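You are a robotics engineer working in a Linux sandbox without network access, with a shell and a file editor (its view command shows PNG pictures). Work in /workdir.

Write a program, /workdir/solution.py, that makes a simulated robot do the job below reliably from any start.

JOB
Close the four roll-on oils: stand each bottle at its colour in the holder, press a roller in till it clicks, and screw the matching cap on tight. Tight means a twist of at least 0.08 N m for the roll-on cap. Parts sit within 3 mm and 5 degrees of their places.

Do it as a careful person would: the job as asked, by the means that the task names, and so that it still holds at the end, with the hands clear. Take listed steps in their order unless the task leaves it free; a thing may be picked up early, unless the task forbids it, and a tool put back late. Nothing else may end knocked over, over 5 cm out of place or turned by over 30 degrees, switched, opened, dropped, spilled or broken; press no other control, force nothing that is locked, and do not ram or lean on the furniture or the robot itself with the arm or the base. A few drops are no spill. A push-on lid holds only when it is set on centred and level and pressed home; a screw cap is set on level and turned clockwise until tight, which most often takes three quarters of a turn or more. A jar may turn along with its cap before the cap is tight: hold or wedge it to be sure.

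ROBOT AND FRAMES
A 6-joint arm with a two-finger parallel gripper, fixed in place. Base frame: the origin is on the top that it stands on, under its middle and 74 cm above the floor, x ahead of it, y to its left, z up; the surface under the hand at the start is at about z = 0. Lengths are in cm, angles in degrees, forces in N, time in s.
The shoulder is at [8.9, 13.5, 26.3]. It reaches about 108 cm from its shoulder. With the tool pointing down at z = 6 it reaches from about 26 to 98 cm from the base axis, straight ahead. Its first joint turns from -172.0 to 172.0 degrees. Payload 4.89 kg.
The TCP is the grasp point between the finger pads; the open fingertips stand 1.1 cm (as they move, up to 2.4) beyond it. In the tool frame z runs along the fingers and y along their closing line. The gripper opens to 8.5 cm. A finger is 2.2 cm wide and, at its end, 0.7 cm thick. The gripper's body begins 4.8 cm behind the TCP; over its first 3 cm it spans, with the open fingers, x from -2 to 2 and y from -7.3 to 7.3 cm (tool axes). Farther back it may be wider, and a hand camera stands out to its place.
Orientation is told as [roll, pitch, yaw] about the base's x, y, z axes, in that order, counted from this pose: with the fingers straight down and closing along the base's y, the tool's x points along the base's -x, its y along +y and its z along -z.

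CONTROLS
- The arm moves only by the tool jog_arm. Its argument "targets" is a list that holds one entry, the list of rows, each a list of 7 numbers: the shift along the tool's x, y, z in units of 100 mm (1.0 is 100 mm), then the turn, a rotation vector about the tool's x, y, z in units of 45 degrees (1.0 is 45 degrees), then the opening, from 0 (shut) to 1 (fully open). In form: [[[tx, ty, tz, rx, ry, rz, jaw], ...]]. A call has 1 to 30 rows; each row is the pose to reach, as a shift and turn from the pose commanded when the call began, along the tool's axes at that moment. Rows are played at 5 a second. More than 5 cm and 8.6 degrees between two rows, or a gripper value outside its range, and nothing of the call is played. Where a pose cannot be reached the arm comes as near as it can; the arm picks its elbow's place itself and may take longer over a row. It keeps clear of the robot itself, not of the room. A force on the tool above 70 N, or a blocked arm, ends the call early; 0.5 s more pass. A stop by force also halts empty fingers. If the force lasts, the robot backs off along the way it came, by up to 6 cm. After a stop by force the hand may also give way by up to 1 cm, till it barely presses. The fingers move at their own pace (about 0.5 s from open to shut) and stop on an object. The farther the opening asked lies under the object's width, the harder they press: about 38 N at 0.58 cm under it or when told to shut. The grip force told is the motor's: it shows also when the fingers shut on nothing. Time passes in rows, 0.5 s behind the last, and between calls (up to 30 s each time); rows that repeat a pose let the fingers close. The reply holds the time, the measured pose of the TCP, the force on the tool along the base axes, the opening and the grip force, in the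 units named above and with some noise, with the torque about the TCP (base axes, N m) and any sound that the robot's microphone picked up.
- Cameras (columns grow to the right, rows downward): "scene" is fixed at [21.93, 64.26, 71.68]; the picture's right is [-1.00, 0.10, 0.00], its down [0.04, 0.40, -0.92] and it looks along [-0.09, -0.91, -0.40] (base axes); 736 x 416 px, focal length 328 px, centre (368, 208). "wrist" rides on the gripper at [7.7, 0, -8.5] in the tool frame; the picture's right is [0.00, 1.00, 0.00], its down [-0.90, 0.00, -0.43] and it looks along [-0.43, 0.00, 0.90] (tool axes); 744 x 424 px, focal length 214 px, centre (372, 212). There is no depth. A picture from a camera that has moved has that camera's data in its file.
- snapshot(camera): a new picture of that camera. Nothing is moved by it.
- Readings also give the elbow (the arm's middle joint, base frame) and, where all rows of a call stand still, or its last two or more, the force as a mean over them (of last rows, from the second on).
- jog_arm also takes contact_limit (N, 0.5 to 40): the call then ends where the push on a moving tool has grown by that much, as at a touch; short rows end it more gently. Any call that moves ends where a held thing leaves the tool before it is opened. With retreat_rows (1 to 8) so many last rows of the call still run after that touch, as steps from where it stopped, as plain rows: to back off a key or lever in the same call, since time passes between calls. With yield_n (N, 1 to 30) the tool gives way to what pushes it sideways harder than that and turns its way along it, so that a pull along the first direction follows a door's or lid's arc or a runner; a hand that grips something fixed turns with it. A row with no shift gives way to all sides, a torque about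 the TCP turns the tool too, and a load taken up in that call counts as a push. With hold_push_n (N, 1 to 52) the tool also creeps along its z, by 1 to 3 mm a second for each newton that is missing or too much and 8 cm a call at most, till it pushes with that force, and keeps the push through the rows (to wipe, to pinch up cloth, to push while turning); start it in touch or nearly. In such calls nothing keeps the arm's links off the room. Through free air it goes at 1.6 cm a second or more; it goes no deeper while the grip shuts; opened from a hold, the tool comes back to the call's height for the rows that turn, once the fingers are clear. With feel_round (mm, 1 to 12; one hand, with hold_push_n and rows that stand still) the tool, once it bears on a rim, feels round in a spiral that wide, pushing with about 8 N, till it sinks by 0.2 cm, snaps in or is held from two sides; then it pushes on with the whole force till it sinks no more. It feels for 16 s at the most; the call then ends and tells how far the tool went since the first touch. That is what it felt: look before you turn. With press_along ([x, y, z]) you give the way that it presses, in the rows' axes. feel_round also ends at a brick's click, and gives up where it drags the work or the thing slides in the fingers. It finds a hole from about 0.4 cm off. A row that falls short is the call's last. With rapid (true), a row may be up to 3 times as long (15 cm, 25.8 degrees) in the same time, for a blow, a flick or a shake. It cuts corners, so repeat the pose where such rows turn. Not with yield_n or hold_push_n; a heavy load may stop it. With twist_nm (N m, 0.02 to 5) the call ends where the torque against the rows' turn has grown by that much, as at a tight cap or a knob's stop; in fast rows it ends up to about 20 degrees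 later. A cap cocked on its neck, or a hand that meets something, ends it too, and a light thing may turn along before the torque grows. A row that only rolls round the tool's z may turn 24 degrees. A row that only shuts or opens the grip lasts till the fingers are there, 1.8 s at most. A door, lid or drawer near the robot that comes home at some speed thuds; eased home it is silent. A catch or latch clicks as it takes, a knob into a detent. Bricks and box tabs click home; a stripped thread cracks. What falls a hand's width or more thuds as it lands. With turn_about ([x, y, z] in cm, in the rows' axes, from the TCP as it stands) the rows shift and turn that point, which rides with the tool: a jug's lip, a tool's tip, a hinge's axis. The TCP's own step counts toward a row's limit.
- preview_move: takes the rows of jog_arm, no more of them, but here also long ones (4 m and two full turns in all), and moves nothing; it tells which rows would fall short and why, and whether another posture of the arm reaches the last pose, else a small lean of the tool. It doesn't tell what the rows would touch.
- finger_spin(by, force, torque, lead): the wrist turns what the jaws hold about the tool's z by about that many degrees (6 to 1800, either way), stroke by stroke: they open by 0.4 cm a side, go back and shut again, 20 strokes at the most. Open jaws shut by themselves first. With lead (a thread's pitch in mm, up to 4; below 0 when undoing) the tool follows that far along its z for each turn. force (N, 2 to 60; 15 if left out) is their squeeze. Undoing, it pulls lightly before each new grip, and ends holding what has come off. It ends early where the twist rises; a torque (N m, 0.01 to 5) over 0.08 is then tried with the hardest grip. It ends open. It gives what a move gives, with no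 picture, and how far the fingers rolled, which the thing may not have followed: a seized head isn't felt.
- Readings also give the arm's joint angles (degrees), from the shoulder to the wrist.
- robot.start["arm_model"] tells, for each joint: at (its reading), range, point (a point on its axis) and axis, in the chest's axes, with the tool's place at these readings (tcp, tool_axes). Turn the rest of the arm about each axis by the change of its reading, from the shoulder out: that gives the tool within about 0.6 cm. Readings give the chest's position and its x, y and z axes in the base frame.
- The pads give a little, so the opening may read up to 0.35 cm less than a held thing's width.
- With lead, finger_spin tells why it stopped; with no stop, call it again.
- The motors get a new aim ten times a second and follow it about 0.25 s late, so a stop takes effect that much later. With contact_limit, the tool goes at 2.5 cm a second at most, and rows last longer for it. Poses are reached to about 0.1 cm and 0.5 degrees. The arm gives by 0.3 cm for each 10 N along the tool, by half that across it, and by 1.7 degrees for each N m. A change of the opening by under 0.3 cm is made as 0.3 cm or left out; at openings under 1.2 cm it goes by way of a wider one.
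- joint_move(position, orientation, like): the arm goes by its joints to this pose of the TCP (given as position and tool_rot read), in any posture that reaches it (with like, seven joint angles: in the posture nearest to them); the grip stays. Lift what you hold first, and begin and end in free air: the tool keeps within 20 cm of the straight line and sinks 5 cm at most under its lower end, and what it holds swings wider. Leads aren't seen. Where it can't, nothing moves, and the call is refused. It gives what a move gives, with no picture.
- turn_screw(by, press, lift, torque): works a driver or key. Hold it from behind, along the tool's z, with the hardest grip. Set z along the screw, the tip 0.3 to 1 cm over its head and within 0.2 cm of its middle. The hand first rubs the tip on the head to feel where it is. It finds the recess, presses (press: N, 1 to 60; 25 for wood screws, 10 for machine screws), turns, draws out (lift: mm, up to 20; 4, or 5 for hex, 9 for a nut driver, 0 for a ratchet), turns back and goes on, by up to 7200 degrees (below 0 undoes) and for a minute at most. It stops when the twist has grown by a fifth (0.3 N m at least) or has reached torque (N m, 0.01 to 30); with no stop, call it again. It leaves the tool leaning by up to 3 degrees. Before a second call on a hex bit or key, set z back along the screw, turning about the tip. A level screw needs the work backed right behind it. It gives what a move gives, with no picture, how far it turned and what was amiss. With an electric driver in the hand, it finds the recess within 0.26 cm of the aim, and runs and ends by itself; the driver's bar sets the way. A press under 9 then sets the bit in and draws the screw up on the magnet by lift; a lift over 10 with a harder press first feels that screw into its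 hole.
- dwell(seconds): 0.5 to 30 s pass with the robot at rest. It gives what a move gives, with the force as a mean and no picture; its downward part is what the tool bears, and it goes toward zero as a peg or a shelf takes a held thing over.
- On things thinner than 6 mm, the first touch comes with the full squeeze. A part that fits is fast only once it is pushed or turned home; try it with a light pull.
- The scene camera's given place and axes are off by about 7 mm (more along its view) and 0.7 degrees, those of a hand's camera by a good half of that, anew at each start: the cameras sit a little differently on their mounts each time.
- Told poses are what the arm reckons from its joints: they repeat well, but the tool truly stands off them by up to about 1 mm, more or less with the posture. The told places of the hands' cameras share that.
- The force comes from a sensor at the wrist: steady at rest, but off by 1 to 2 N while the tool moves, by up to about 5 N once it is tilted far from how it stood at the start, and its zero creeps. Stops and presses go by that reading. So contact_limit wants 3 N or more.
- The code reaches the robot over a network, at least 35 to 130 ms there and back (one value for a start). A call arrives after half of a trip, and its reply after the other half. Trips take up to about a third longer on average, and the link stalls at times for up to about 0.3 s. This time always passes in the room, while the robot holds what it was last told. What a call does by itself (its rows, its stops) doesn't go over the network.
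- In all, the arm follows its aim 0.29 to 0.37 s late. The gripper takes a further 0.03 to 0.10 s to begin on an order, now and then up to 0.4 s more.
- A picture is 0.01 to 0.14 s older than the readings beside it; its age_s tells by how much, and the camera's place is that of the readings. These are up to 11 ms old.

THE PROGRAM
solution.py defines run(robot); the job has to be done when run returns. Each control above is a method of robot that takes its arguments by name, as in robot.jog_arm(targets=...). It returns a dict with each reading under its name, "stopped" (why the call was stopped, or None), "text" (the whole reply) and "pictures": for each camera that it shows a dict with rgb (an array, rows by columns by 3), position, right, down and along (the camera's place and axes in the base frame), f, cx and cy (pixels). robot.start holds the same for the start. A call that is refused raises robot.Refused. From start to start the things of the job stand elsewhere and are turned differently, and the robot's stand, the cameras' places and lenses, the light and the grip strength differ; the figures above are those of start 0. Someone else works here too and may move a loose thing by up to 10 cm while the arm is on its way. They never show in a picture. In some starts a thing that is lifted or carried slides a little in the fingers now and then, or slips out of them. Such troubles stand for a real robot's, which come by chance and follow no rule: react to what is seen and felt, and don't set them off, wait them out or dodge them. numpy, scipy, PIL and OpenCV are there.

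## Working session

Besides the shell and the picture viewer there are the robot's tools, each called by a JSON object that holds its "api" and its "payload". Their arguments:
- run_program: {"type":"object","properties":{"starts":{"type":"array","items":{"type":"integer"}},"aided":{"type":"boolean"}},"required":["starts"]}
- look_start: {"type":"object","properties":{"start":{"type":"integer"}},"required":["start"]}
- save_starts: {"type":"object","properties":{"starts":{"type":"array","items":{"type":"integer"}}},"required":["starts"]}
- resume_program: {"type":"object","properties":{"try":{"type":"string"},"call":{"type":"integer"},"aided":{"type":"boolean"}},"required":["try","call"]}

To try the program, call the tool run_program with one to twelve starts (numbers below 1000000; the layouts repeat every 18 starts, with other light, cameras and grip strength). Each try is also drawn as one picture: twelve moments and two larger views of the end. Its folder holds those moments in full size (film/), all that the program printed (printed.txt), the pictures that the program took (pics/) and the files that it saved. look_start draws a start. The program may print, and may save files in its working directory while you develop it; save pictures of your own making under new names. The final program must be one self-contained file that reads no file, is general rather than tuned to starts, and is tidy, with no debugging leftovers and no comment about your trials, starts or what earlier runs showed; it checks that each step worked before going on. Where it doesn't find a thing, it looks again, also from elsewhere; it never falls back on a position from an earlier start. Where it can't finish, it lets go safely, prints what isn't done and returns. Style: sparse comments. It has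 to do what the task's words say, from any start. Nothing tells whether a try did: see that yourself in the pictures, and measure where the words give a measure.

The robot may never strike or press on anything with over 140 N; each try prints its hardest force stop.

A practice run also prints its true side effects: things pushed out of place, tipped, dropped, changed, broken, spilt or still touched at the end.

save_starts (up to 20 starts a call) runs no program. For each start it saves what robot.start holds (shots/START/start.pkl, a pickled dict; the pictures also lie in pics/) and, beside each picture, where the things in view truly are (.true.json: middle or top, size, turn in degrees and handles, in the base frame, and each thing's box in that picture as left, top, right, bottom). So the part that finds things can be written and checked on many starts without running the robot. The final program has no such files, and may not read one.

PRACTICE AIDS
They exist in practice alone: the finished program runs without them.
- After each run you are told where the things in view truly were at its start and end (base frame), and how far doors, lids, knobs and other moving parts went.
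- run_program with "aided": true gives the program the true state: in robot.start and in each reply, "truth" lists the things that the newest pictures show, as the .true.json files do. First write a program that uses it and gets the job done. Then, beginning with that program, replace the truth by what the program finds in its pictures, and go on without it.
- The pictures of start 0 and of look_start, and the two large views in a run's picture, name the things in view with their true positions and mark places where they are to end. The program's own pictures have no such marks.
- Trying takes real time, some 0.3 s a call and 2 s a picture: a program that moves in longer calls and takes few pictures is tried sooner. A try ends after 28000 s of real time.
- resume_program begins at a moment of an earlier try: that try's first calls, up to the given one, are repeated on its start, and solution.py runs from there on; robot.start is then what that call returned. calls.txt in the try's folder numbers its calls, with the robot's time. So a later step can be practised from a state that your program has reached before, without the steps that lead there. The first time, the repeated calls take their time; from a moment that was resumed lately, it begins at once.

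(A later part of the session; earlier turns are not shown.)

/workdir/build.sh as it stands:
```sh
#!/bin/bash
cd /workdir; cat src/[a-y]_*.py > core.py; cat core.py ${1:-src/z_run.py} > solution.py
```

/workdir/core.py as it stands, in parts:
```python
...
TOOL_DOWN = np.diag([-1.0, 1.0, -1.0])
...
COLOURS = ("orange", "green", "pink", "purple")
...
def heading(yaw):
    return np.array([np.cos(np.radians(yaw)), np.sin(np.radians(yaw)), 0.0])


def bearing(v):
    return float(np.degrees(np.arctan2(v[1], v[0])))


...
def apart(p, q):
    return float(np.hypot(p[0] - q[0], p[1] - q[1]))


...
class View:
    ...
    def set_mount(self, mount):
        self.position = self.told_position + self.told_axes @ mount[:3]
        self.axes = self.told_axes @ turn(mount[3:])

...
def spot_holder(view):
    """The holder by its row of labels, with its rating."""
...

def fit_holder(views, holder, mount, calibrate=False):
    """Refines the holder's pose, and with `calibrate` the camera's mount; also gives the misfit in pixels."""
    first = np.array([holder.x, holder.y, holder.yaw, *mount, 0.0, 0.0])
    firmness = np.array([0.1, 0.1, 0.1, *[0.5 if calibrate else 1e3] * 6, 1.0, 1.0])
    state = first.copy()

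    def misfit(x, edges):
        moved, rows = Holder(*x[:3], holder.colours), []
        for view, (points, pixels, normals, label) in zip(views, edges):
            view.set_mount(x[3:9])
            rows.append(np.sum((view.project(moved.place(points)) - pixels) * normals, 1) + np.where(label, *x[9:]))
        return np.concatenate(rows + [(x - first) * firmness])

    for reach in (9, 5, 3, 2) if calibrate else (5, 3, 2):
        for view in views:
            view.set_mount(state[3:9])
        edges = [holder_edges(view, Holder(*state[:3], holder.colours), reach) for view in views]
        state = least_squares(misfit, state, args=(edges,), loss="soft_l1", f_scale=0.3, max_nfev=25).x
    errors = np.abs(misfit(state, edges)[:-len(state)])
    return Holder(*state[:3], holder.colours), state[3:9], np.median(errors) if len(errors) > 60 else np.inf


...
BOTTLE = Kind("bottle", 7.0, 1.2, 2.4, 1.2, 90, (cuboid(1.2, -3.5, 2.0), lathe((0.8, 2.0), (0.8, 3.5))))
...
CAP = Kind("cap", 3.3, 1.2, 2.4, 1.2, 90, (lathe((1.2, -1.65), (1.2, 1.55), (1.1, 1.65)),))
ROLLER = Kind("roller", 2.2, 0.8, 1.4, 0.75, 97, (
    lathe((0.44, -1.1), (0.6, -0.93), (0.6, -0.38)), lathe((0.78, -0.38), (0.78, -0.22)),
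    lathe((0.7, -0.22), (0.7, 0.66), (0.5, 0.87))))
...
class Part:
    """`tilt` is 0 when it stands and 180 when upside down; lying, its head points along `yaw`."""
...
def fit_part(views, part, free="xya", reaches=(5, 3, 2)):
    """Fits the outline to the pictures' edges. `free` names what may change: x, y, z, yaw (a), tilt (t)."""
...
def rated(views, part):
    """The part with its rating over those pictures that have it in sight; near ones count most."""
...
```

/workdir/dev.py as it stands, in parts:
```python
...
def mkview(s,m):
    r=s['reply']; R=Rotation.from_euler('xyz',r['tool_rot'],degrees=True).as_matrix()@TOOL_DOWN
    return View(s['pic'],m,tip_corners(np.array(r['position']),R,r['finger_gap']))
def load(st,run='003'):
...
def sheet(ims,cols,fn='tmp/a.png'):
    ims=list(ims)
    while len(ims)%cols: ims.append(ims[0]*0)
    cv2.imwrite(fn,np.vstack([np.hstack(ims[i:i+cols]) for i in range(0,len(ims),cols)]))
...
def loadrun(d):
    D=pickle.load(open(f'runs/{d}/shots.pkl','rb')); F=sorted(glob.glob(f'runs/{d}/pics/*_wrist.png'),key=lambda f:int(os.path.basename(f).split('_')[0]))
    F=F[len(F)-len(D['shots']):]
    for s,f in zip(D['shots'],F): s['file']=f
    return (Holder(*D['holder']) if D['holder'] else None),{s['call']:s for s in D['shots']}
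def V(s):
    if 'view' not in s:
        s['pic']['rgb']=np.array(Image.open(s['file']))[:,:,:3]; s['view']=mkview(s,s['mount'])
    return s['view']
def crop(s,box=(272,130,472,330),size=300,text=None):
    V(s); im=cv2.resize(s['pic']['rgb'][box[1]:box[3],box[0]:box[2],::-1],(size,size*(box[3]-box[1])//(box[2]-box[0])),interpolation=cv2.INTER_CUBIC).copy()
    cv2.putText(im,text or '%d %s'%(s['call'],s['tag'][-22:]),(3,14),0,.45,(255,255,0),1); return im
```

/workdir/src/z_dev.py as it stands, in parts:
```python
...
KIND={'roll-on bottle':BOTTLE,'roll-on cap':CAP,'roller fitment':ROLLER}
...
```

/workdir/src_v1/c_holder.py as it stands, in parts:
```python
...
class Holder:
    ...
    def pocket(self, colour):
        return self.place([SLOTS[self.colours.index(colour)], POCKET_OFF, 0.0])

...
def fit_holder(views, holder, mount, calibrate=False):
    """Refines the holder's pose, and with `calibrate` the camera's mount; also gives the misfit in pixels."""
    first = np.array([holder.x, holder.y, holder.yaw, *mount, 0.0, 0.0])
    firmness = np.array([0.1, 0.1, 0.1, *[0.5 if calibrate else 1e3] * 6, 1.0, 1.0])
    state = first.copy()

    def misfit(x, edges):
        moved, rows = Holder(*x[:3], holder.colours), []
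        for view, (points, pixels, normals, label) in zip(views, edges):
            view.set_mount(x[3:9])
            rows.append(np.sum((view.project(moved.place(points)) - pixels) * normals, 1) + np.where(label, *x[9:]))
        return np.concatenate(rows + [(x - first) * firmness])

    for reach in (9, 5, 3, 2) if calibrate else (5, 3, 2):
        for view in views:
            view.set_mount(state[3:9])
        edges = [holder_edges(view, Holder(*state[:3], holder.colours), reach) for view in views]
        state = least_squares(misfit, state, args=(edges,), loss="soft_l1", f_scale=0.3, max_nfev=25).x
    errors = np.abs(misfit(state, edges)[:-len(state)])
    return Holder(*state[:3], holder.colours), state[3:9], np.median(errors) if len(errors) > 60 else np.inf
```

View /workdir/tmp/a.png

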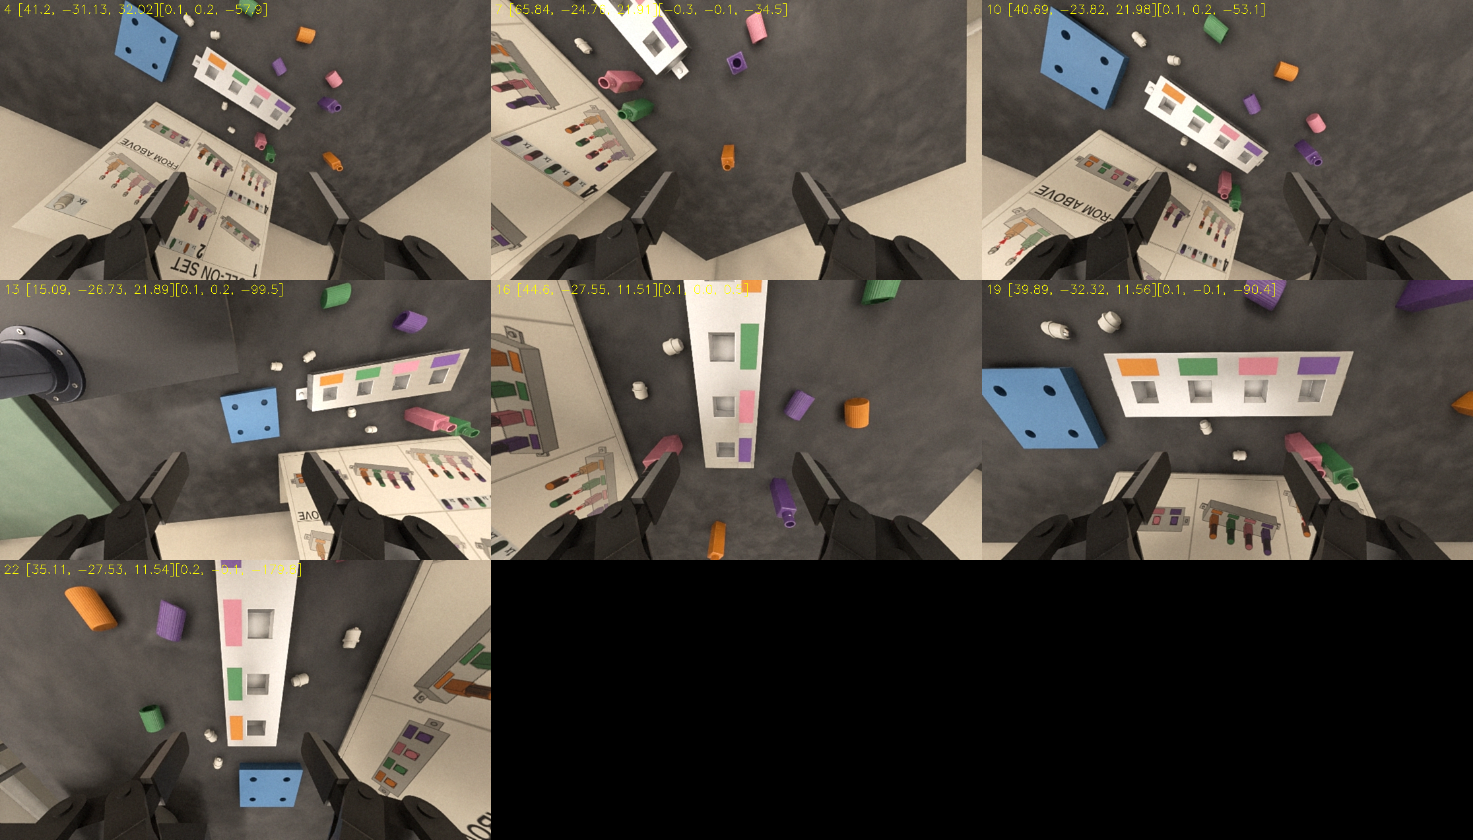

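```bash
cd /workdir && for s in 0 3 4 13 14; do grep "^Holder" runs/010_start$s/printed.txt | sed 's/np.float64//g' | cut -c1-190; done; sed -n '258,281p;328,340p' runs/010_start0/printed.txt | grep -v preview | cut -c1-230;  sed -n '594,618p' runs/010_start0/printed.txt | grep -v preview | cut -c1-250
```

```text
Holder(x=(44.97264838962905), y=(-23.622277004384618), yaw=(-0.5299224391016863), colours=('orange', 'green', 'pink', 'purple')) [-0.28 0.33 -0.81 0.05 -0.01 0.02] (array([ 43.22491918, -40.
Holder(x=(50.03031948521183), y=(-28.411981823817037), yaw=(-0.899508076629205), colours=('orange', 'green', 'pink', 'purple')) [-0.18 -0.18 0.10 0.23 0.03 0.82] (array([ 45.1674248, -46.314
Holder(x=(44.92705705566146), y=(-28.43827132144628), yaw=(-0.02836975949596479), colours=('orange', 'green', 'pink', 'purple')) [-0.01 0.37 -0.01 -0.15 -0.01 0.05] (array([ 50.49620683, -41
Holder(x=(21.51949880015778), y=(-50.09239430154852), yaw=(-90.82858007931608), colours=('orange', 'green', 'pink', 'purple')) [0.72 0.39 0.26 -0.31 -0.28 0.23] (array([  4.04997456, -56.829
Holder(x=(54.948150643696664), y=(-23.607677755563323), yaw=(-0.33452236863363777), colours=('orange', 'green', 'pink', 'purple')) [0.01 -0.13 0.10 0.36 -0.48 0.29] (array([ 55.00435789, -37
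    = True
  > put roller[66.07 -18.06 1.10] y-3 t0 r0.94
    #283 jog_arm {'contact_limit': 3.0} [64.3, -18.01, 3.0] [0.3, -0.6, 0.5] 1.33 stopped in row 7: the force on the tool changed by as much as was aske []
  > pick roller[66.07 -18.06 1.10] y-3 t0 r0.94 Grip(-26,0,1.4)
    > hover roller[66.07 -18.06 1.10] y-3 t0 r0.94 Grip(-26,0,1.4)
      #289 look 
      = roller[66.07 -18.33 1.10] y-3 t0 r0.98 TRUE-est [0.03 0.13 0.00] tilt 0
    > close_on roller[66.07 -18.33 1.10] y-3 t0 r0.98 Grip(-26,0,1.4)
      gap 1.33 force 29.1 load roller[-0.02 -0.00 2.27] y0 t-0 r0.98
    = True
  > insert pink
    #297 look held roller[48.06 -24.04 10.09] y-91 t0 r0.98 TRUE-est [-0.06 0.04 0.01] tilt 1
    > aim view pink
      = [48.04 -24.14 0.00]
    > line_up [48.04 -24.14 0.00] 7.85 -90.53
      foot [48.08 -24.15 7.85] lean 0.20
    #302 jog_arm {'contact_limit': 4.0} [48.05, -24.12, 10.44] [-0.3, 0.7, 1.1] 1.33 stopped in row 6: the force on the tool changed by as much as was aske []
    foot [48.05 -24.12 7.07] lean 0.30
  > press_roller
    #303 jog_arm {'hold_push_n': 28} [48.13, -24.2, 10.11] [-2.5, 6.2, 30.0] 1.33 None ['mean force: [-1.71, 4.43, 22.56]', 'heard: snap']
    #304 jog_arm {'hold_push_n': 1.5} [48.05, -24.19, 10.13] [0.8, 0.6, 3.2] 1.33 None ['mean force: [0.73, 1.18, 5.92]']
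  > inspect roller pink
    #309 look 
Trying again: the roller of the pink oil does not sit right.
  > inspect roller pink
    #368 look 
    = roller[48.07 -24.15 7.97] y-1 t0 r0.66 TRUE-est [0.03 0.15 0.03] tilt 0
  > retake roller[48.07 -24.15 7.97] y-1 t0 r0.66
    > close_on roller[48.07 -24.15 7.97] y-1 t0 r0.66 Grip(-90,0,1.4)
      gap 1.33 force 29.8 load roller[0.01 0.00 2.29] y0 t0 r0.66
  #371 jog_arm {'contact_limit': 4.0} [48.06, -24.16, 10.26] [-0.2, 0.4, 0.8] 1.33 stopped in row 2: the force on the tool changed by as much as was aske []
  > press_roller
    #372 jog_arm {'hold_push_n': 28} [48.14, -24.22, 10.11] [-2.4, 2.5, 26.7] 1.33 None ['mean force: [-2.37, 2.54, 23.1]']
    #373 jog_arm {'hold_push_n': 40} [48.19, -24.23, 10.09] [-4.1, 4.5, 39.1] 1.33 None ['mean force: [-4.11, 4.46, 37.88]']
    #374 jog_arm {'hold_push_n': 1.5} [48.1, -24.19, 10.1] [-0.4, 0.2, 0.7] 1.33 None ['mean force: [-0.28, 0.83, 8.1]']
Trying again: the roller did not click.
> recover
  > put orange cap[66.18 -20.94 1.65] y-32 t0 r0.95
    #652 jog_arm {'contact_limit': 3.0} [65.14, -20.3, 3.22] [1.0, -1.6, 1.5] 2.28 stopped in row 7: the force on the tool changed by as much as was aske []
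  > pick orange cap[66.18 -20.94 1.65] y-32 t0 r0.95 Grip(0,0,1.4)
    > hover orange cap[66.18 -20.94 1.65] y-32 t0 r0.95 Grip(0,0,1.4)
      #657 look 
      = orange cap[66.01 -21.00 1.65] y-32 t0 r0.98 TRUE-est [-0.01 0.10 0.05] tilt 0
    > close_on orange cap[66.01 -21.00 1.65] y-32 t0 r0.98 Grip(0,0,1.4)
      gap 2.28 force 30.2 load orange cap[-0.01 0.00 2.09] y0 t0 r0.98
    = True
  > insert orange
    #665 look held orange cap[35.72 -23.90 12.14] y-91 t-0 r0.98 TRUE-est [-0.02 0.10 -0.04] tilt 0
    > aim view orange
      = [35.62 -24.15 0.00]
    > line_up [35.62 -24.15 0.00] 9.45 -90.53
      foot [35.63 -24.05 9.47] lean 0.30
    > line_up [35.62 -24.15 0.00] 8.00 -90.53
      foot [35.62 -24.17 8.01] lean -0.20
    #671 jog_arm {'contact_limit': 4.0} [35.65, -24.17, 11.51] [-0.5, 0.6, 0.7] 2.28 stopped in row 3: the force on the tool changed by as much as was aske []
    #672 jog_arm {'hold_push_n': 8, 'feel_round': 3} [35.46, -24.26, 11.52] [3.3, 0.8, 7.3] 2.28 None ['mean force: [0.06, 0.68, 8.33]', 'the tool went since the first touch: [-0.22, -0.07, 0.03]']
    #673 jog_arm {'hold_push_n': 1.5} [35.37, -24.27, 11.58] [0.5, -0.2, 0.8] 2.28 None ['mean force: [1.2, 0.0, 2.19]']
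    #674 jog_arm {'contact_limit': 4.0} [35.35, -24.26, 11.57] [1.0, -0.2, 1.0] 2.28 stopped in row 3: the force on the tool changed by as much as was aske []
    #675 jog_arm {'hold_push_n': 8, 'feel_round': 3} [35.53, -24.11, 11.5] [-0.3, -0.8, 6.0] 2.28 None ['mean force: [2.06, 0.87, 8.19]', 'the tool went since the first touch: [0.09, 0.18, -0.03]']
    #676 jog_arm {'hold_push_n': 1.5} [35.53, -24.13, 11.51] [-0.3, 0.0, 0.6] 2.28 None ['mean force: [-0.28, -0.34, 1.89]']
    #677 jog_arm {'contact_limit': 4.0} [35.55, -24.15, 11.51] [-0.3, 0.0, 1.4] 2.28 stopped in row 2: the force on the tool changed by as much as was aske []
Trying again: the orange cap does not go in.
```

```bash
cd /workdir && sed -n '104,118p' runs/010_start3/printed.txt | grep -v preview | cut -c1-230;  sed -n '50,65p' runs/010_start4/printed.txt | grep -v preview | cut -c1-230; sed -n '100,119p' runs/010_start13/printed.txt | grep -v preview | cut -c1-250;  sed -n '604,620p' runs/010_start14/printed.txt | grep -v preview | cut -c1-250
```

```text
    = True
  > insert purple
    #108 look held purple bottle[59.40 -28.91 8.15] y-91 t0 r0.83 TRUE-est [0.00 0.01 0.05] tilt 1
    > aim view purple
      = [59.22 -28.92 0.00]
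    > line_up [59.22 -28.92 0.00] 3.25 -90.90
      foot [59.20 -28.93 3.20] lean -0.10
    #110 jog_arm {'contact_limit': 4.0} [59.23, -29.03, 8.86] [0.7, -0.4, -0.9] 2.4 stopped in row 4: the force on the tool changed by as much as was aske []
    #111 jog_arm {'hold_push_n': 8, 'feel_round': 3} [59.16, -29.08, 6.66] [1.5, 0.5, 0.4] 2.4 stopped in row 10: it sank and bears again, or is held from two sides; ['mean force: [0.22, 0.52, 6.21]', 'the tool went since the firs
    #112 jog_arm {'hold_push_n': 1.5} [59.17, -29.09, 6.66] [0.3, 0.1, 0.2] 2.4 None ['mean force: [0.81, 0.15, 0.69]']
    #113 jog_arm {'contact_limit': 4.0} [59.23, -29.04, 6.65] [-0.3, 0.4, 0.4] 2.4 stopped in row 3: the force on the tool changed by as much as was aske []
    foot [59.24 -29.02 0.60] lean -0.00
  > inspect bottle purple
    #118 look 
Trying again: the bottle of the purple oil does not sit right.
      #46 look 
      = green bottle[71.81 -18.45 3.50] y10 t0 r0.93 TRUE-est [0.09 -0.05 0.00] tilt 0
    > close_on green bottle[71.81 -18.45 3.50] y10 t0 r0.93 Grip(0,0,1.4)
      gap 2.39 force 31.2 load green bottle[-0.01 -0.00 2.54] y0 t0 r0.93
    = True
  > insert green
    #54 look held green bottle[41.79 -28.93 7.99] y-90 t-0 r0.93 TRUE-est [0.01 -0.07 0.01] tilt 0
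    > aim view green
      = [41.84 -28.95 0.00]
    > line_up [41.84 -28.95 0.00] 3.25 -90.03
      foot [41.83 -28.93 3.28] lean -0.20
    #56 jog_arm {'contact_limit': 4.0} [41.89, -28.97, 6.64] [0.1, 0.4, 0.3] 2.39 stopped in row 11: the force on the tool changed by as much as was ask []
    foot [41.89 -28.95 0.60] lean 0.20
  > inspect bottle green
    #61 look 
Trying again: the bottle of the green oil does not sit right.
      #100 look 
      = purple bottle[35.03 -66.70 3.50] y44 t0 r0.95 TRUE-est [-0.03 0.20 0.00] tilt 0
    > close_on purple bottle[35.03 -66.70 3.50] y44 t0 r0.95 Grip(270,0,1.4)
      gap 2.39 force 38.6 load purple bottle[0.01 -0.00 2.54] y0 t-0 r0.95
    = True
  > insert purple
    #108 look held purple bottle[20.84 -59.37 8.16] y-181 t-0 r0.95 TRUE-est [0.26 -0.03 -1.86] tilt 11
    > aim view purple
      = [21.01 -59.31 0.00]
    > line_up [21.01 -59.31 0.00] 3.25 -180.83
      #109 jog_arm {'contact_limit': 4.0} [20.82, -59.38, 10.7] [-0.2, 0.6, 1.4] 2.39 stopped in row 3: the force on the tool changed by as much as was aske []
      foot [20.84 -59.38 4.66] lean 0.20
    #110 jog_arm {'contact_limit': 4.0} [20.82, -59.37, 10.7] [0.3, 0.0, 0.7] 2.39 stopped in row 3: the force on the tool changed by as much as was aske []
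    #111 jog_arm {'hold_push_n': 8, 'feel_round': 3} [21.0, -59.43, 10.68] [-1.6, 1.4, 6.9] 2.39 None ['mean force: [-1.29, 1.41, 7.46]', 'the tool went since the first touch: [0.2, -0.01, 0.01]']
    #112 jog_arm {'hold_push_n': 1.5} [21.0, -59.42, 10.69] [-1.6, -0.6, 0.7] 2.39 None ['mean force: [-1.5, 0.17, 2.29]']
    #113 jog_arm {'contact_limit': 4.0} [20.99, -59.42, 10.69] [-1.3, -0.8, 0.4] 2.39 stopped in row 2: the force on the tool changed by as much as was aske []
    #114 jog_arm {'hold_push_n': 8, 'feel_round': 3} [21.0, -59.52, 10.72] [0.5, 7.0, 7.6] 2.39 None ['mean force: [-1.22, 0.87, 7.55]', 'the tool went since the first touch: [0.02, -0.14, 0.0]']
    #115 jog_arm {'hold_push_n': 1.5} [20.97, -59.49, 10.72] [0.1, 5.2, 1.4] 2.39 None ['mean force: [0.13, 5.65, 2.38]']
    #116 jog_arm {'contact_limit': 4.0} [20.96, -59.48, 10.71] [-0.4, 4.3, 1.1] 2.39 stopped in row 3: the force on the tool changed by as much as was aske []
Trying again: the purple bottle does not go in.
      #672 look 
      = pink cap[64.16 -8.68 1.65] y-22 t0 r0.96 TRUE-est [0.04 0.08 0.05] tilt 0
    > close_on pink cap[64.16 -8.68 1.65] y-22 t0 r0.96 Grip(0,0,1.4)
      gap 2.36 force 29.0 load pink cap[0.00 -0.00 2.05] y0 t0 r0.96
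    = True
  > insert pink
    #680 look held pink cap[58.06 -24.11 12.41] y-90 t-0 r0.96 TRUE-est [-0.06 0.01 -0.01] tilt 0
    > aim view pink
      = [58.03 -24.11 0.00]
    > line_up [58.03 -24.11 0.00] 9.45 -90.33
      foot [58.05 -24.14 9.47] lean -0.10
    > line_up [58.03 -24.11 0.00] 8.00 -90.33
      foot [57.99 -24.15 7.96] lean -0.10
    #689 jog_arm {'contact_limit': 4.0} [57.97, -24.14, 11.42] [0.2, 0.0, 1.3] 2.36 stopped in row 3: the force on the tool changed by as much as was aske []
    #690 jog_arm {'hold_push_n': 8, 'feel_round': 3} [58.01, -24.33, 11.38] [0.3, 1.5, 7.8] 2.36 None ['mean force: [0.45, 0.09, 8.28]', 'the tool went since the first touch: [-0.01, -0.17, -0.04]']
    #691 jog_arm {'hold_push_n': 1.5} [57.97, -24.32, 11.39] [0.4, 0.6, 2.9] 2.36 None ['mean force: [0.48, 0.81, 2.7]']
    #692 jog_arm {'contact_limit': 4.0} [57.97, -24.32, 11.39] [0.5, 0.6, 1.4] 2.36 stopped in row 3: the force on the tool changed by as much as was aske []
```

```bash
cd /workdir && cat > t18.py <<'E'
from dev import *
import sys
ims=[]
for d,cs in (('010_start0',(309,368,665)),('010_start3',(118,)),('010_start4',(61,)),('010_start13',(108,644,641)),):
    h,S=loadrun(d)
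    for c in cs: ims.append(crop(S[c],(272,110,472,310),360))
sheet(ims,4)
E
python t18.py
```

```text
(no output)
```

View /workdir/tmp/a.png

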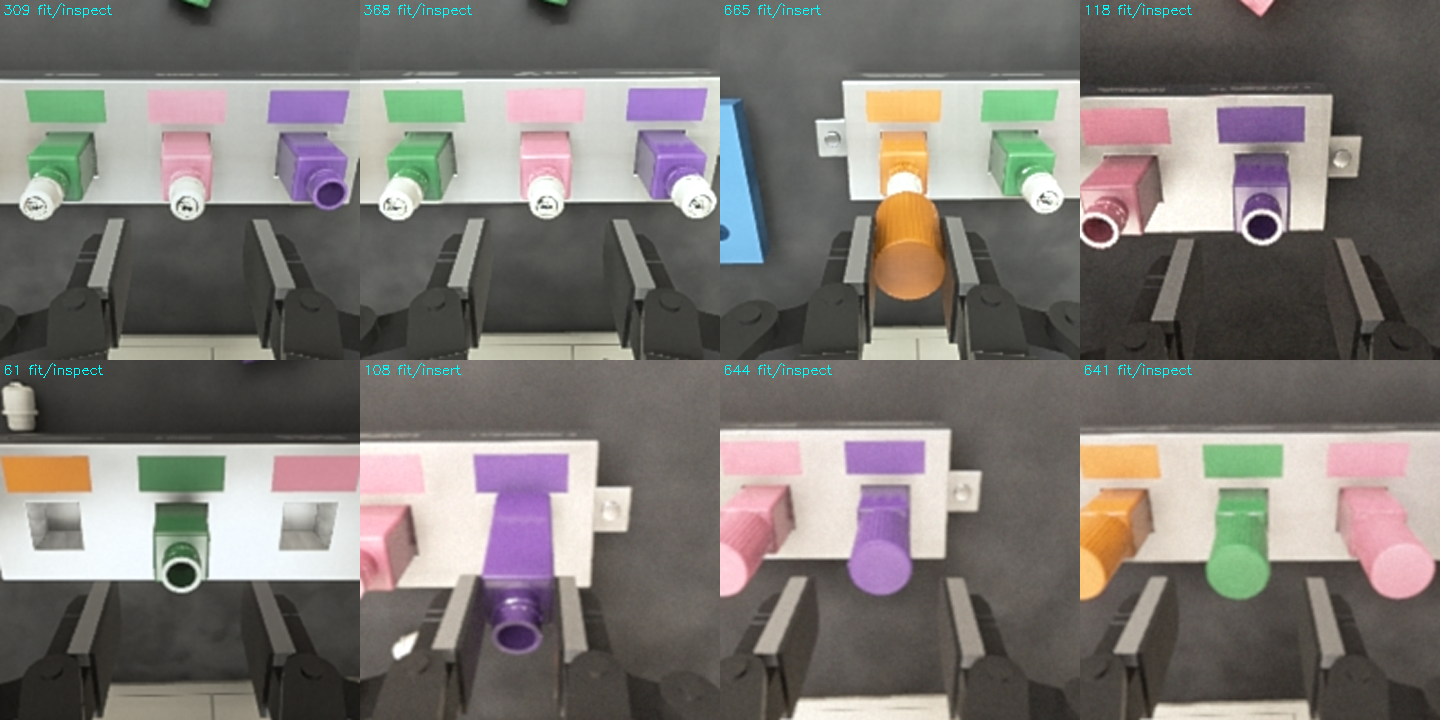

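```bash
cd /workdir && for s in 0 1 3 4 13 14; do grep "look held" runs/010_start$s/printed.txt | sed 's/.*#\([0-9]*\) look held \([a-z ]*\).*TRUE-est \[\(.*\)\] tilt \(.*\)/\1 \3 \4 \2/' | awk -v s=$s '{m=($2^2+$3^2+$4^2)^.5; if(m>0.22||$5>2) print s,$0}'; done; sed -n '119,136p' runs/010_start13/printed.txt | grep -v preview | cut -c1-200; grep -h "TRUE-est" runs/010_start{0,3,4,13,14}/printed.txt | grep -A0 "^      = " | sed 's/.*TRUE-est \[\(.*\)\].*/\1/' | awk '{if(($1^2+$2^2+$3^2)^.5>0.3) print}' | wc -l; python - <<'E'
import pickle
s=pickle.load(open('/workdir/shots/0/start.pkl','rb')); print(s['arm_model']['range'])
E
```

```text
13 81 0.04 0.02 -0.33 0 orange bottle
13 108 0.26 -0.03 -1.86 11 purple bottle
Trying again: the purple bottle does not go in.
> recover
  > set_aside
    > put purple bottle[12.39 -58.96 3.50] y-97 t0 r0.95
      #120 jog_arm {'contact_limit': 3.0} [12.35, -59.05, 7.93] [-0.3, -0.7, 2.3] 2.39 stopped in row 3: the force on the tool changed by as much as was aske []
> fit bottle purple
  > pick purple bottle[12.39 -58.96 3.50] y-97 t0 r0.95 Grip(0,0,1.4)
    > hover purple bottle[12.39 -58.96 3.50] y-97 t0 r0.95 Grip(0,0,1.4)
      #125 look 
      = purple bottle[12.39 -58.42 3.50] y-98 t0 r0.88 TRUE-est [0.01 0.12 0.00] tilt 0
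    > close_on purple bottle[12.39 -58.42 3.50] y-98 t0 r0.88 Grip(0,0,1.4)
      gap 2.39 force 39.1 load purple bottle[-0.03 -0.00 2.53] y0 t-0 r0.88
    = True
  > insert purple
    #133 look held purple bottle[20.92 -59.33 8.02] y-181 t0 r0.88 TRUE-est [0.08 0.03 -0.02] tilt 0
    > aim view purple
      = [21.00 -59.30 0.00]
    > line_up [21.00 -59.30 0.00] 3.25 -180.83
1
[[-170.0, 170.0], [-95.0, 112.0], [0.0, 0.0], [2.0, 164.0], [-66.0, 273.0], [-170.0, 170.0], [-175.0, 175.0]]
```

```bash
cd /workdir && cat > t19.py <<'E'
from dev import *
import core,inspect as I
src=I.getsource(core.fit_holder)
def variant(firm):
    ns=dict(core.__dict__); exec(src.replace('0.5 if calibrate','%s if calibrate'%firm),ns); return ns['fit_holder']
for d in '010_start0 010_start1 010_start3 010_start4 010_start13 010_start14 006_start1'.split():
    h,S=loadrun(d); L=list(S.values())
    for s in L[:8]: V(s)
    sv=[s for s in L[:9] if s['tag'].startswith('survey')]
    ov=[s for s in L[:3] if s['tag']==''][-1]
    wide=sv[:3]; close=sv[3:6]
    h0=spot_holder(mkview(ov,np.zeros(6)))[1]
    print(d)
    for name,views,firm in (('close',close,0.5),('close',close,4),('c+w',close+wide,0.5),('c+w',close+wide,4),('c+w+o',close+wide+[ov],2)):
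        hh,m,e=variant(firm)([mkview(s,np.zeros(6)) for s in views],h0,np.zeros(6),True)
        print('   %-6s %.1f  %.2f %.2f %.2f'%(name,firm,hh.x,hh.y,hh.yaw),m,'%.3f'%e)
E
python t19.py
```

```text
010_start0
   close  0.5  44.97 -23.62 -0.53 [-0.28  0.33 -0.81  0.05 -0.01  0.02] 0.121
   close  4.0  44.97 -23.62 -0.51 [-0.28  0.32 -0.81  0.04 -0.01  0.  ] 0.121
   c+w    0.5  44.98 -23.63 -0.04 [-0.35  0.37 -0.81  0.16  0.31 -0.37] 0.132
   c+w    4.0  44.98 -23.63 -0.04 [-0.35  0.37 -0.81  0.16  0.31 -0.37] 0.133
   c+w+o  2.0  44.98 -23.63 -0.04 [-0.35  0.38 -0.81  0.19  0.33 -0.37] 0.136
010_start1
   close  0.5  39.92 -28.43 -8.51 [ 0.46 -0.24  1.45 -0.1  -3.94  7.65] 0.144
   close  4.0  40.06 -28.42 0.01 [ 0.07 -0.29  1.43 -0.13 -0.23 -0.02] 0.149
   c+w    0.5  40.07 -28.42 0.04 [ 0.06 -0.27  1.38 -0.1  -0.21 -0.03] 0.139
   c+w    4.0  40.07 -28.42 0.04 [ 0.06 -0.27  1.38 -0.1  -0.21 -0.03] 0.141
   c+w+o  2.0  40.07 -28.42 0.03 [ 0.07 -0.26  1.38 -0.1  -0.22 -0.04] 0.145
010_start3
   close  0.5  50.03 -28.41 -0.90 [-0.18 -0.18  0.1   0.23  0.03  0.82] 0.145
   close  4.0  50.03 -28.41 -0.08 [-0.21 -0.18  0.1   0.22  0.34  0.06] 0.143
   c+w    0.5  50.04 -28.41 0.00 [-0.24 -0.18  0.09  0.21  0.45  0.03] 0.137
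   c+w    4.0  50.04 -28.41 0.00 [-0.24 -0.18  0.09  0.2   0.45  0.03] 0.136
   c+w+o  2.0  50.04 -28.41 -0.00 [-0.25 -0.17  0.08  0.23  0.46  0.04] 0.141
010_start4
   close  0.5  44.93 -28.44 -0.03 [-0.01  0.37 -0.01 -0.15 -0.01  0.05] 0.148
   close  4.0  44.93 -28.44 0.02 [-0.01  0.37 -0.01 -0.14  0.01  0.  ] 0.147
   c+w    0.5  44.93 -28.44 0.03 [ 0.    0.36 -0.02 -0.18 -0.02 -0.02] 0.142
   c+w    4.0  44.93 -28.44 0.03 [ 0.    0.36 -0.02 -0.18 -0.02 -0.02] 0.142
   c+w+o  2.0  44.93 -28.44 0.04 [-0.    0.36 -0.02 -0.2  -0.01 -0.03] 0.151
010_start13
   close  0.5  21.52 -50.09 -90.83 [ 0.72  0.39  0.26 -0.31 -0.28  0.23] 0.166
   close  4.0  21.52 -50.09 -90.53 [ 0.7   0.39  0.26 -0.29 -0.13 -0.03] 0.168
   c+w    0.5  21.53 -50.09 -90.07 [ 0.68  0.37  0.24 -0.38  0.06 -0.45] 0.166
   c+w    4.0  21.53 -50.09 -90.07 [ 0.68  0.37  0.24 -0.38  0.06 -0.45] 0.164
   c+w+o  2.0  21.53 -50.09 -90.06 [ 0.68  0.37  0.24 -0.37  0.06 -0.46] 0.169
010_start14
   close  0.5  54.95 -23.61 -0.33 [ 0.01 -0.13  0.1   0.36 -0.48  0.29] 0.139
   close  4.0  54.95 -23.61 0.02 [-0.01 -0.14  0.09  0.33 -0.31 -0.03] 0.144
   c+w    0.5  54.95 -23.61 -0.03 [-0.   -0.13  0.07  0.35 -0.36  0.02] 0.151
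   c+w    4.0  54.95 -23.61 -0.03 [-0.   -0.13  0.07  0.35 -0.35  0.02] 0.151
   c+w+o  2.0  54.94 -23.61 -0.05 [-0.02 -0.1   0.07  0.43 -0.3   0.06] 0.158
006_start1
   close  0.5  40.06 -28.42 -0.25 [ 0.08 -0.27  1.43 -0.09 -0.34  0.25] 0.160
   close  4.0  40.06 -28.42 0.07 [ 0.06 -0.27  1.43 -0.08 -0.19 -0.03] 0.158
   c+w    0.5  40.06 -28.42 0.05 [ 0.06 -0.24  1.4  -0.04 -0.21 -0.02] 0.135
   c+w    4.0  40.06 -28.42 0.05 [ 0.06 -0.24  1.4  -0.04 -0.21 -0.02] 0.135
   c+w+o  2.0  40.06 -28.42 0.05 [ 0.07 -0.25  1.39 -0.05 -0.22 -0.03] 0.142
```

```bash
cd /workdir && sed -i 's/\[0.5 if calibrate else 1e3\]/[3.0 if calibrate else 1e3]/' src/c_holder.py && ./build.sh src/z_dev.py && cat >> dev.py <<'E'

K={k.name:k for k in (BOTTLE,CAP,ROLLER)}
def recal(d):
    h,S=loadrun(d); L=list(S.values())
    for s in L[:9]: V(s)
    sv=[s for s in L[:9] if s['tag'].startswith('survey')]; ov=[s for s in L[:3] if s['tag']==''][-1]
    h,m,e=fit_holder([mkview(s,np.zeros(6)) for s in sv[:6]],spot_holder(mkview(ov,np.zeros(6)))[1],np.zeros(6),True)
    for s in L: s['mount']=m; s.pop('view',None)
    return h,m,S
def held(s):
    n,c,ce,yaw,tilt=s['load']; r=s['reply']; R=Rotation.from_euler('xyz',r['tool_rot'],degrees=True).as_matrix()@TOOL_DOWN
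    Y=bearing(R[:,1])-90; lean=float(np.degrees(np.arctan2(-R[:, 2] @ heading(Y), -R[2, 2])))
    return Part(K[n],c,np.array(r['position'])+R@ce,Y+yaw,tilt+lean),R
E
cat > t20.py <<'E'
from dev import *
import sys
for d in sys.argv[1:]:
    h,m,S=recal(d); print(d); prev=None
    for c,s in S.items():
        if 'insert' in s['tag'] and s['load']:
            v=V(s); p,R=held(s); col=min(COLOURS,key=lambda k:apart(h.pocket(k),p.centre))
            hh,_,e=fit_holder([v],h,m); v.set_mount(m); v.tips=None
            q=rated([v],fit_part([v],p,'xy',reaches=(5,3,2))); z=rated([v],fit_part([v],p,'z',reaches=(8,5,3,2)))
            T=[t for t in s['truth'] or [] if KIND.get(t['name']) is p.kind]
            t=min(T,key=lambda t:np.linalg.norm(t['centre']-p.centre))
            print('  %4d %-14s aim-glob %s %.2f | r0 %.2f xy %s r%.2f | z %.2f r%.2f | true %s %d'%(c,p,((hh.pocket(col)-h.pocket(col))@R)[:2],e,rated([v],p).rating,((q.centre-p.centre)@R)[:2],q.rating,z.centre[2]-p.centre[2],z.rating,(t['centre']-p.centre)@R,t['tilt']))
E
python t20.py 010_start0 010_start13 010_start4 010_start3
```

```text
010_start0
    39 green bottle   aim-glob [ 0.02 -0.01] 0.20 | r0 0.68 xy [-0.04 -0.03] r0.77 | z 0.04 r0.68 | true [ 0.11  0.04 -0.03] 0
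    60 pink bottle    aim-glob [-0.01 -0.01] 0.08 | r0 0.76 xy [-0.03 -0.  ] r0.78 | z 0.02 r0.78 | true [ 0.09  0.05 -0.01] 1
    83 orange bottle  aim-glob [-0.02 -0.01] 0.16 | r0 0.44 xy [-0.14 -0.03] r0.78 | z 0.16 r0.57 | true [-0.04  0.02  0.04] 0
   107 purple bottle  aim-glob [-0.   -0.02] 0.13 | r0 0.36 xy [-0.26 -0.02] r0.81 | z 0.27 r0.43 | true [-0.11 -0.   -0.  ] 0
   162 roller         aim-glob [-0.01  0.01] 0.21 | r0 0.52 xy [-0.07 -0.01] r0.00 | z 0.11 r0.00 | true [ 0.07 -0.04  0.01] 1
   216 roller         aim-glob [-0.01 -0.01] 0.15 | r0 0.40 xy [-0.1  -0.03] r0.61 | z 0.16 r0.00 | true [ 0.01  0.05 -0.01] 0
   297 roller         aim-glob [-0.01  0.02] 0.15 | r0 0.00 xy [-0.09  0.02] r0.00 | z 0.12 r0.00 | true [ 0.04 -0.06 -0.01] 1
   350 roller         aim-glob [ 0.02 -0.03] 0.14 | r0 0.40 xy [-0.13 -0.02] r0.61 | z 0.18 r0.60 | true [ 0.02 -0.04 -0.03] 1
   665 orange cap     aim-glob [-0.02  0.  ] 0.12 | r0 0.53 xy [-0.12 -0.02] r0.86 | z 0.15 r0.79 | true [ 0.1  -0.02  0.04] 0
   694 orange cap     aim-glob [ 0.01 -0.01] 0.13 | r0 0.53 xy [-0.15 -0.01] r0.86 | z 0.20 r0.83 | true [ 0.07  0.01 -0.02] 1
   723 orange cap     aim-glob [-0.02 -0.01] 0.14 | r0 0.48 xy [-0.12 -0.04] r0.85 | z 0.16 r0.69 | true [ 0.11 -0.01 -0.02] 1
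   753 orange cap     aim-glob [-0.01  0.  ] 0.14 | r0 0.49 xy [-0.14 -0.03] r0.82 | z 0.18 r0.75 | true [ 0.05 -0.03 -0.04] 0
   785 orange cap     aim-glob [-0.03  0.  ] 0.16 | r0 0.48 xy [-0.15 -0.02] r0.84 | z 0.20 r0.78 | true [ 0.09 -0.03  0.  ] 1
   835 purple cap     aim-glob [ 0.02 -0.02] 0.11 | r0 0.42 xy [-0.14 -0.01] r0.75 | z 0.18 r0.70 | true [0.01 0.03 0.03] 1
   983 green cap      aim-glob [-0.01  0.02] 0.13 | r0 0.41 xy [-0.2  -0.02] r0.85 | z 0.26 r0.75 | true [ 0.04 -0.01 -0.07] 1
010_start13
    33 green bottle   aim-glob [-0.01 -0.01] 0.19 | r0 0.33 xy [0.11 0.08] r0.67 | z -0.15 r0.48 | true [ 0.05 -0.02 -0.01] 0
    57 pink bottle    aim-glob [ 0.01 -0.01] 0.13 | r0 0.28 xy [0.12 0.08] r0.70 | z -0.17 r0.49 | true [ 0.15  0.03 -0.04] 0
    81 orange bottle  aim-glob [-0.02 -0.  ] 0.19 | r0 0.25 xy [0.36 0.11] r0.25 | z -0.46 r0.45 | true [ 0.04 -0.02  0.33] 0
   108 purple bottle  aim-glob [-0.01 -0.03] 0.19 | r0 0.31 xy [-0.35  0.01] r0.32 | z 0.02 r0.31 | true [0.25 0.02 1.86] 11
   133 purple bottle  aim-glob [-0.02 -0.04] 0.19 | r0 0.33 xy [0.07 0.08] r0.70 | z -0.11 r0.42 | true [ 0.08 -0.03  0.02] 0
   185 roller         aim-glob [-0.03 -0.01] 0.21 | r0 0.00 xy [0.11 0.12] r0.55 | z -0.18 r0.00 | true [ 0.07 -0.04  0.  ] 0
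   239 roller         aim-glob [-0.03  0.01] 0.19 | r0 0.00 xy [0.1  0.08] r0.60 | z -0.30 r0.00 | true [ 0.09  0.03 -0.06] 0
   293 roller         aim-glob [ 0.01 -0.02] 0.16 | r0 0.00 xy [0.15 0.08] r0.53 | z -0.23 r0.00 | true [ 0.05  0.02 -0.01] 0
   365 roller         aim-glob [-0.   -0.03] 0.14 | r0 0.24 xy [0.15 0.07] r0.57 | z -0.22 r0.54 | true [ 0.13  0.01 -0.01] 0
   415 orange cap     aim-glob [-0.03  0.01] 0.15 | r0 0.60 xy [0.06 0.05] r0.72 | z -0.09 r0.67 | true [ 0.19 -0.05 -0.07] 1
   471 purple cap     aim-glob [ 0.   -0.02] 0.15 | r0 0.45 xy [0.13 0.04] r0.78 | z -0.18 r0.74 | true [ 0.11 -0.02  0.01] 0
   526 pink cap       aim-glob [-0.02 -0.04] 0.13 | r0 0.46 xy [0.09 0.05] r0.69 | z -0.12 r0.62 | true [ 0.1  -0.03 -0.03] 0
   626 green cap      aim-glob [0. 0.] 0.16 | r0 0.47 xy [0.09 0.07] r0.72 | z -0.12 r0.58 | true [ 0.17 -0.01 -0.1 ] 1
010_start4
    33 purple bottle  aim-glob [-0.02 -0.02] 0.12 | r0 0.45 xy [-0.05 -0.07] r0.75 | z 0.03 r0.45 | true [-0.04  0.01  0.  ] 0
    54 green bottle   aim-glob [-0.01  0.02] 0.14 | r0 0.43 xy [-0.09 -0.04] r0.58 | z 0.08 r0.47 | true [-0.07  0.01 -0.01] 0
    74 pink bottle    aim-glob [-0.03 -0.01] 0.20 | r0 0.39 xy [-0.09 -0.04] r0.63 | z 0.09 r0.50 | true [-0.03 -0.01 -0.03] 0
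    92 orange bottle  aim-glob [0.   0.01] 0.15 | r0 0.51 xy [-0.07 -0.04] r0.61 | z 0.04 r0.54 | true [-0.14 -0.02 -0.03] 0
   333 roller         aim-glob [0.04 0.02] 0.18 | r0 0.00 xy [-0.02 -0.04] r0.00 | z 0.01 r0.00 | true [-0.12 -0.04  0.  ] 0
   396 roller         aim-glob [ 0.01 -0.01] 0.20 | r0 0.50 xy [-0.01 -0.03] r0.56 | z 0.04 r0.55 | true [-0.08 -0.04 -0.08] 0
   485 roller         aim-glob [ 0.02 -0.02] 0.16 | r0 0.00 xy [-0.08 -0.12] r0.61 | z 0.05 r0.47 | true [-0.08  0.04  0.  ] 0
   555 roller         aim-glob [0.02 0.01] 0.17 | r0 0.52 xy [ 0.01 -0.04] r0.58 | z -0.00 r0.51 | true [-0.08  0.04 -0.05] 0
   605 orange cap     aim-glob [ 0.04 -0.01] 0.16 | r0 0.64 xy [-0.04 -0.03] r0.73 | z 0.05 r0.70 | true [-0.04 -0.01 -0.06] 0
   677 green cap      aim-glob [-0.  0.] 0.14 | r0 0.50 xy [-0.09 -0.08] r0.62 | z 0.10 r0.57 | true [-0.02 -0.04 -0.06] 1
   734 pink cap       aim-glob [-0.01 -0.03] 0.18 | r0 0.38 xy [-0.1  -0.07] r0.63 | z 0.13 r0.54 | true [-0.12 -0.02  0.03] 0
   790 purple cap     aim-glob [-0.01 -0.01] 0.13 | r0 0.52 xy [-0.05 -0.08] r0.75 | z 0.05 r0.57 | true [-0.07  0.03 -0.02] 0
010_start3
    42 green bottle   aim-glob [0.02 0.01] 0.18 | r0 0.43 xy [0.04 0.07] r0.71 | z -0.05 r0.46 | true [-0.03  0.04  0.01] 0
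    66 pink bottle    aim-glob [-0. -0.] 0.17 | r0 0.43 xy [0.05 0.08] r0.68 | z -0.06 r0.43 | true [-0.01  0.06 -0.01] 0
    87 orange bottle  aim-glob [0.01 0.01] 0.20 | r0 0.39 xy [0.09 0.08] r0.71 | z -0.10 r0.42 | true [-0.03  0.07 -0.01] 0
   108 purple bottle  aim-glob [-0.01 -0.04] 0.16 | r0 0.42 xy [0.09 0.07] r0.62 | z -0.10 r0.46 | true [ 0.01  0.   -0.05] 1
   556 roller         aim-glob [ 0.02 -0.01] 0.18 | r0 0.46 xy [0.07 0.04] r0.52 | z -0.10 r0.51 | true [ 0.03 -0.01 -0.08] 0
   649 roller         aim-glob [-0.01 -0.01] 0.19 | r0 0.41 xy [0.06 0.1 ] r0.45 | z -0.06 r0.42 | true [-0.01  0.03 -0.05] 0
   804 roller         aim-glob [0.02 0.  ] 0.18 | r0 0.42 xy [0.04 0.12] r0.51 | z -0.05 r0.45 | true [-0.03  0.02 -0.04] 0
   855 green cap      aim-glob [-0.    0.02] 0.20 | r0 0.34 xy [0.07 0.1 ] r0.70 | z -0.06 r0.36 | true [ 0.04  0.06 -0.02] 0
   909 orange cap     aim-glob [0.02 0.01] 0.15 | r0 0.51 xy [0.02 0.08] r0.77 | z 0.01 r0.50 | true [ 0.    0.   -0.08] 0
   981 pink cap       aim-glob [ 0.02 -0.01] 0.17 | r0 0.38 xy [0.06 0.11] r0.57 | z -0.02 r0.36 | true [-0.04  0.04  0.02] 1
```

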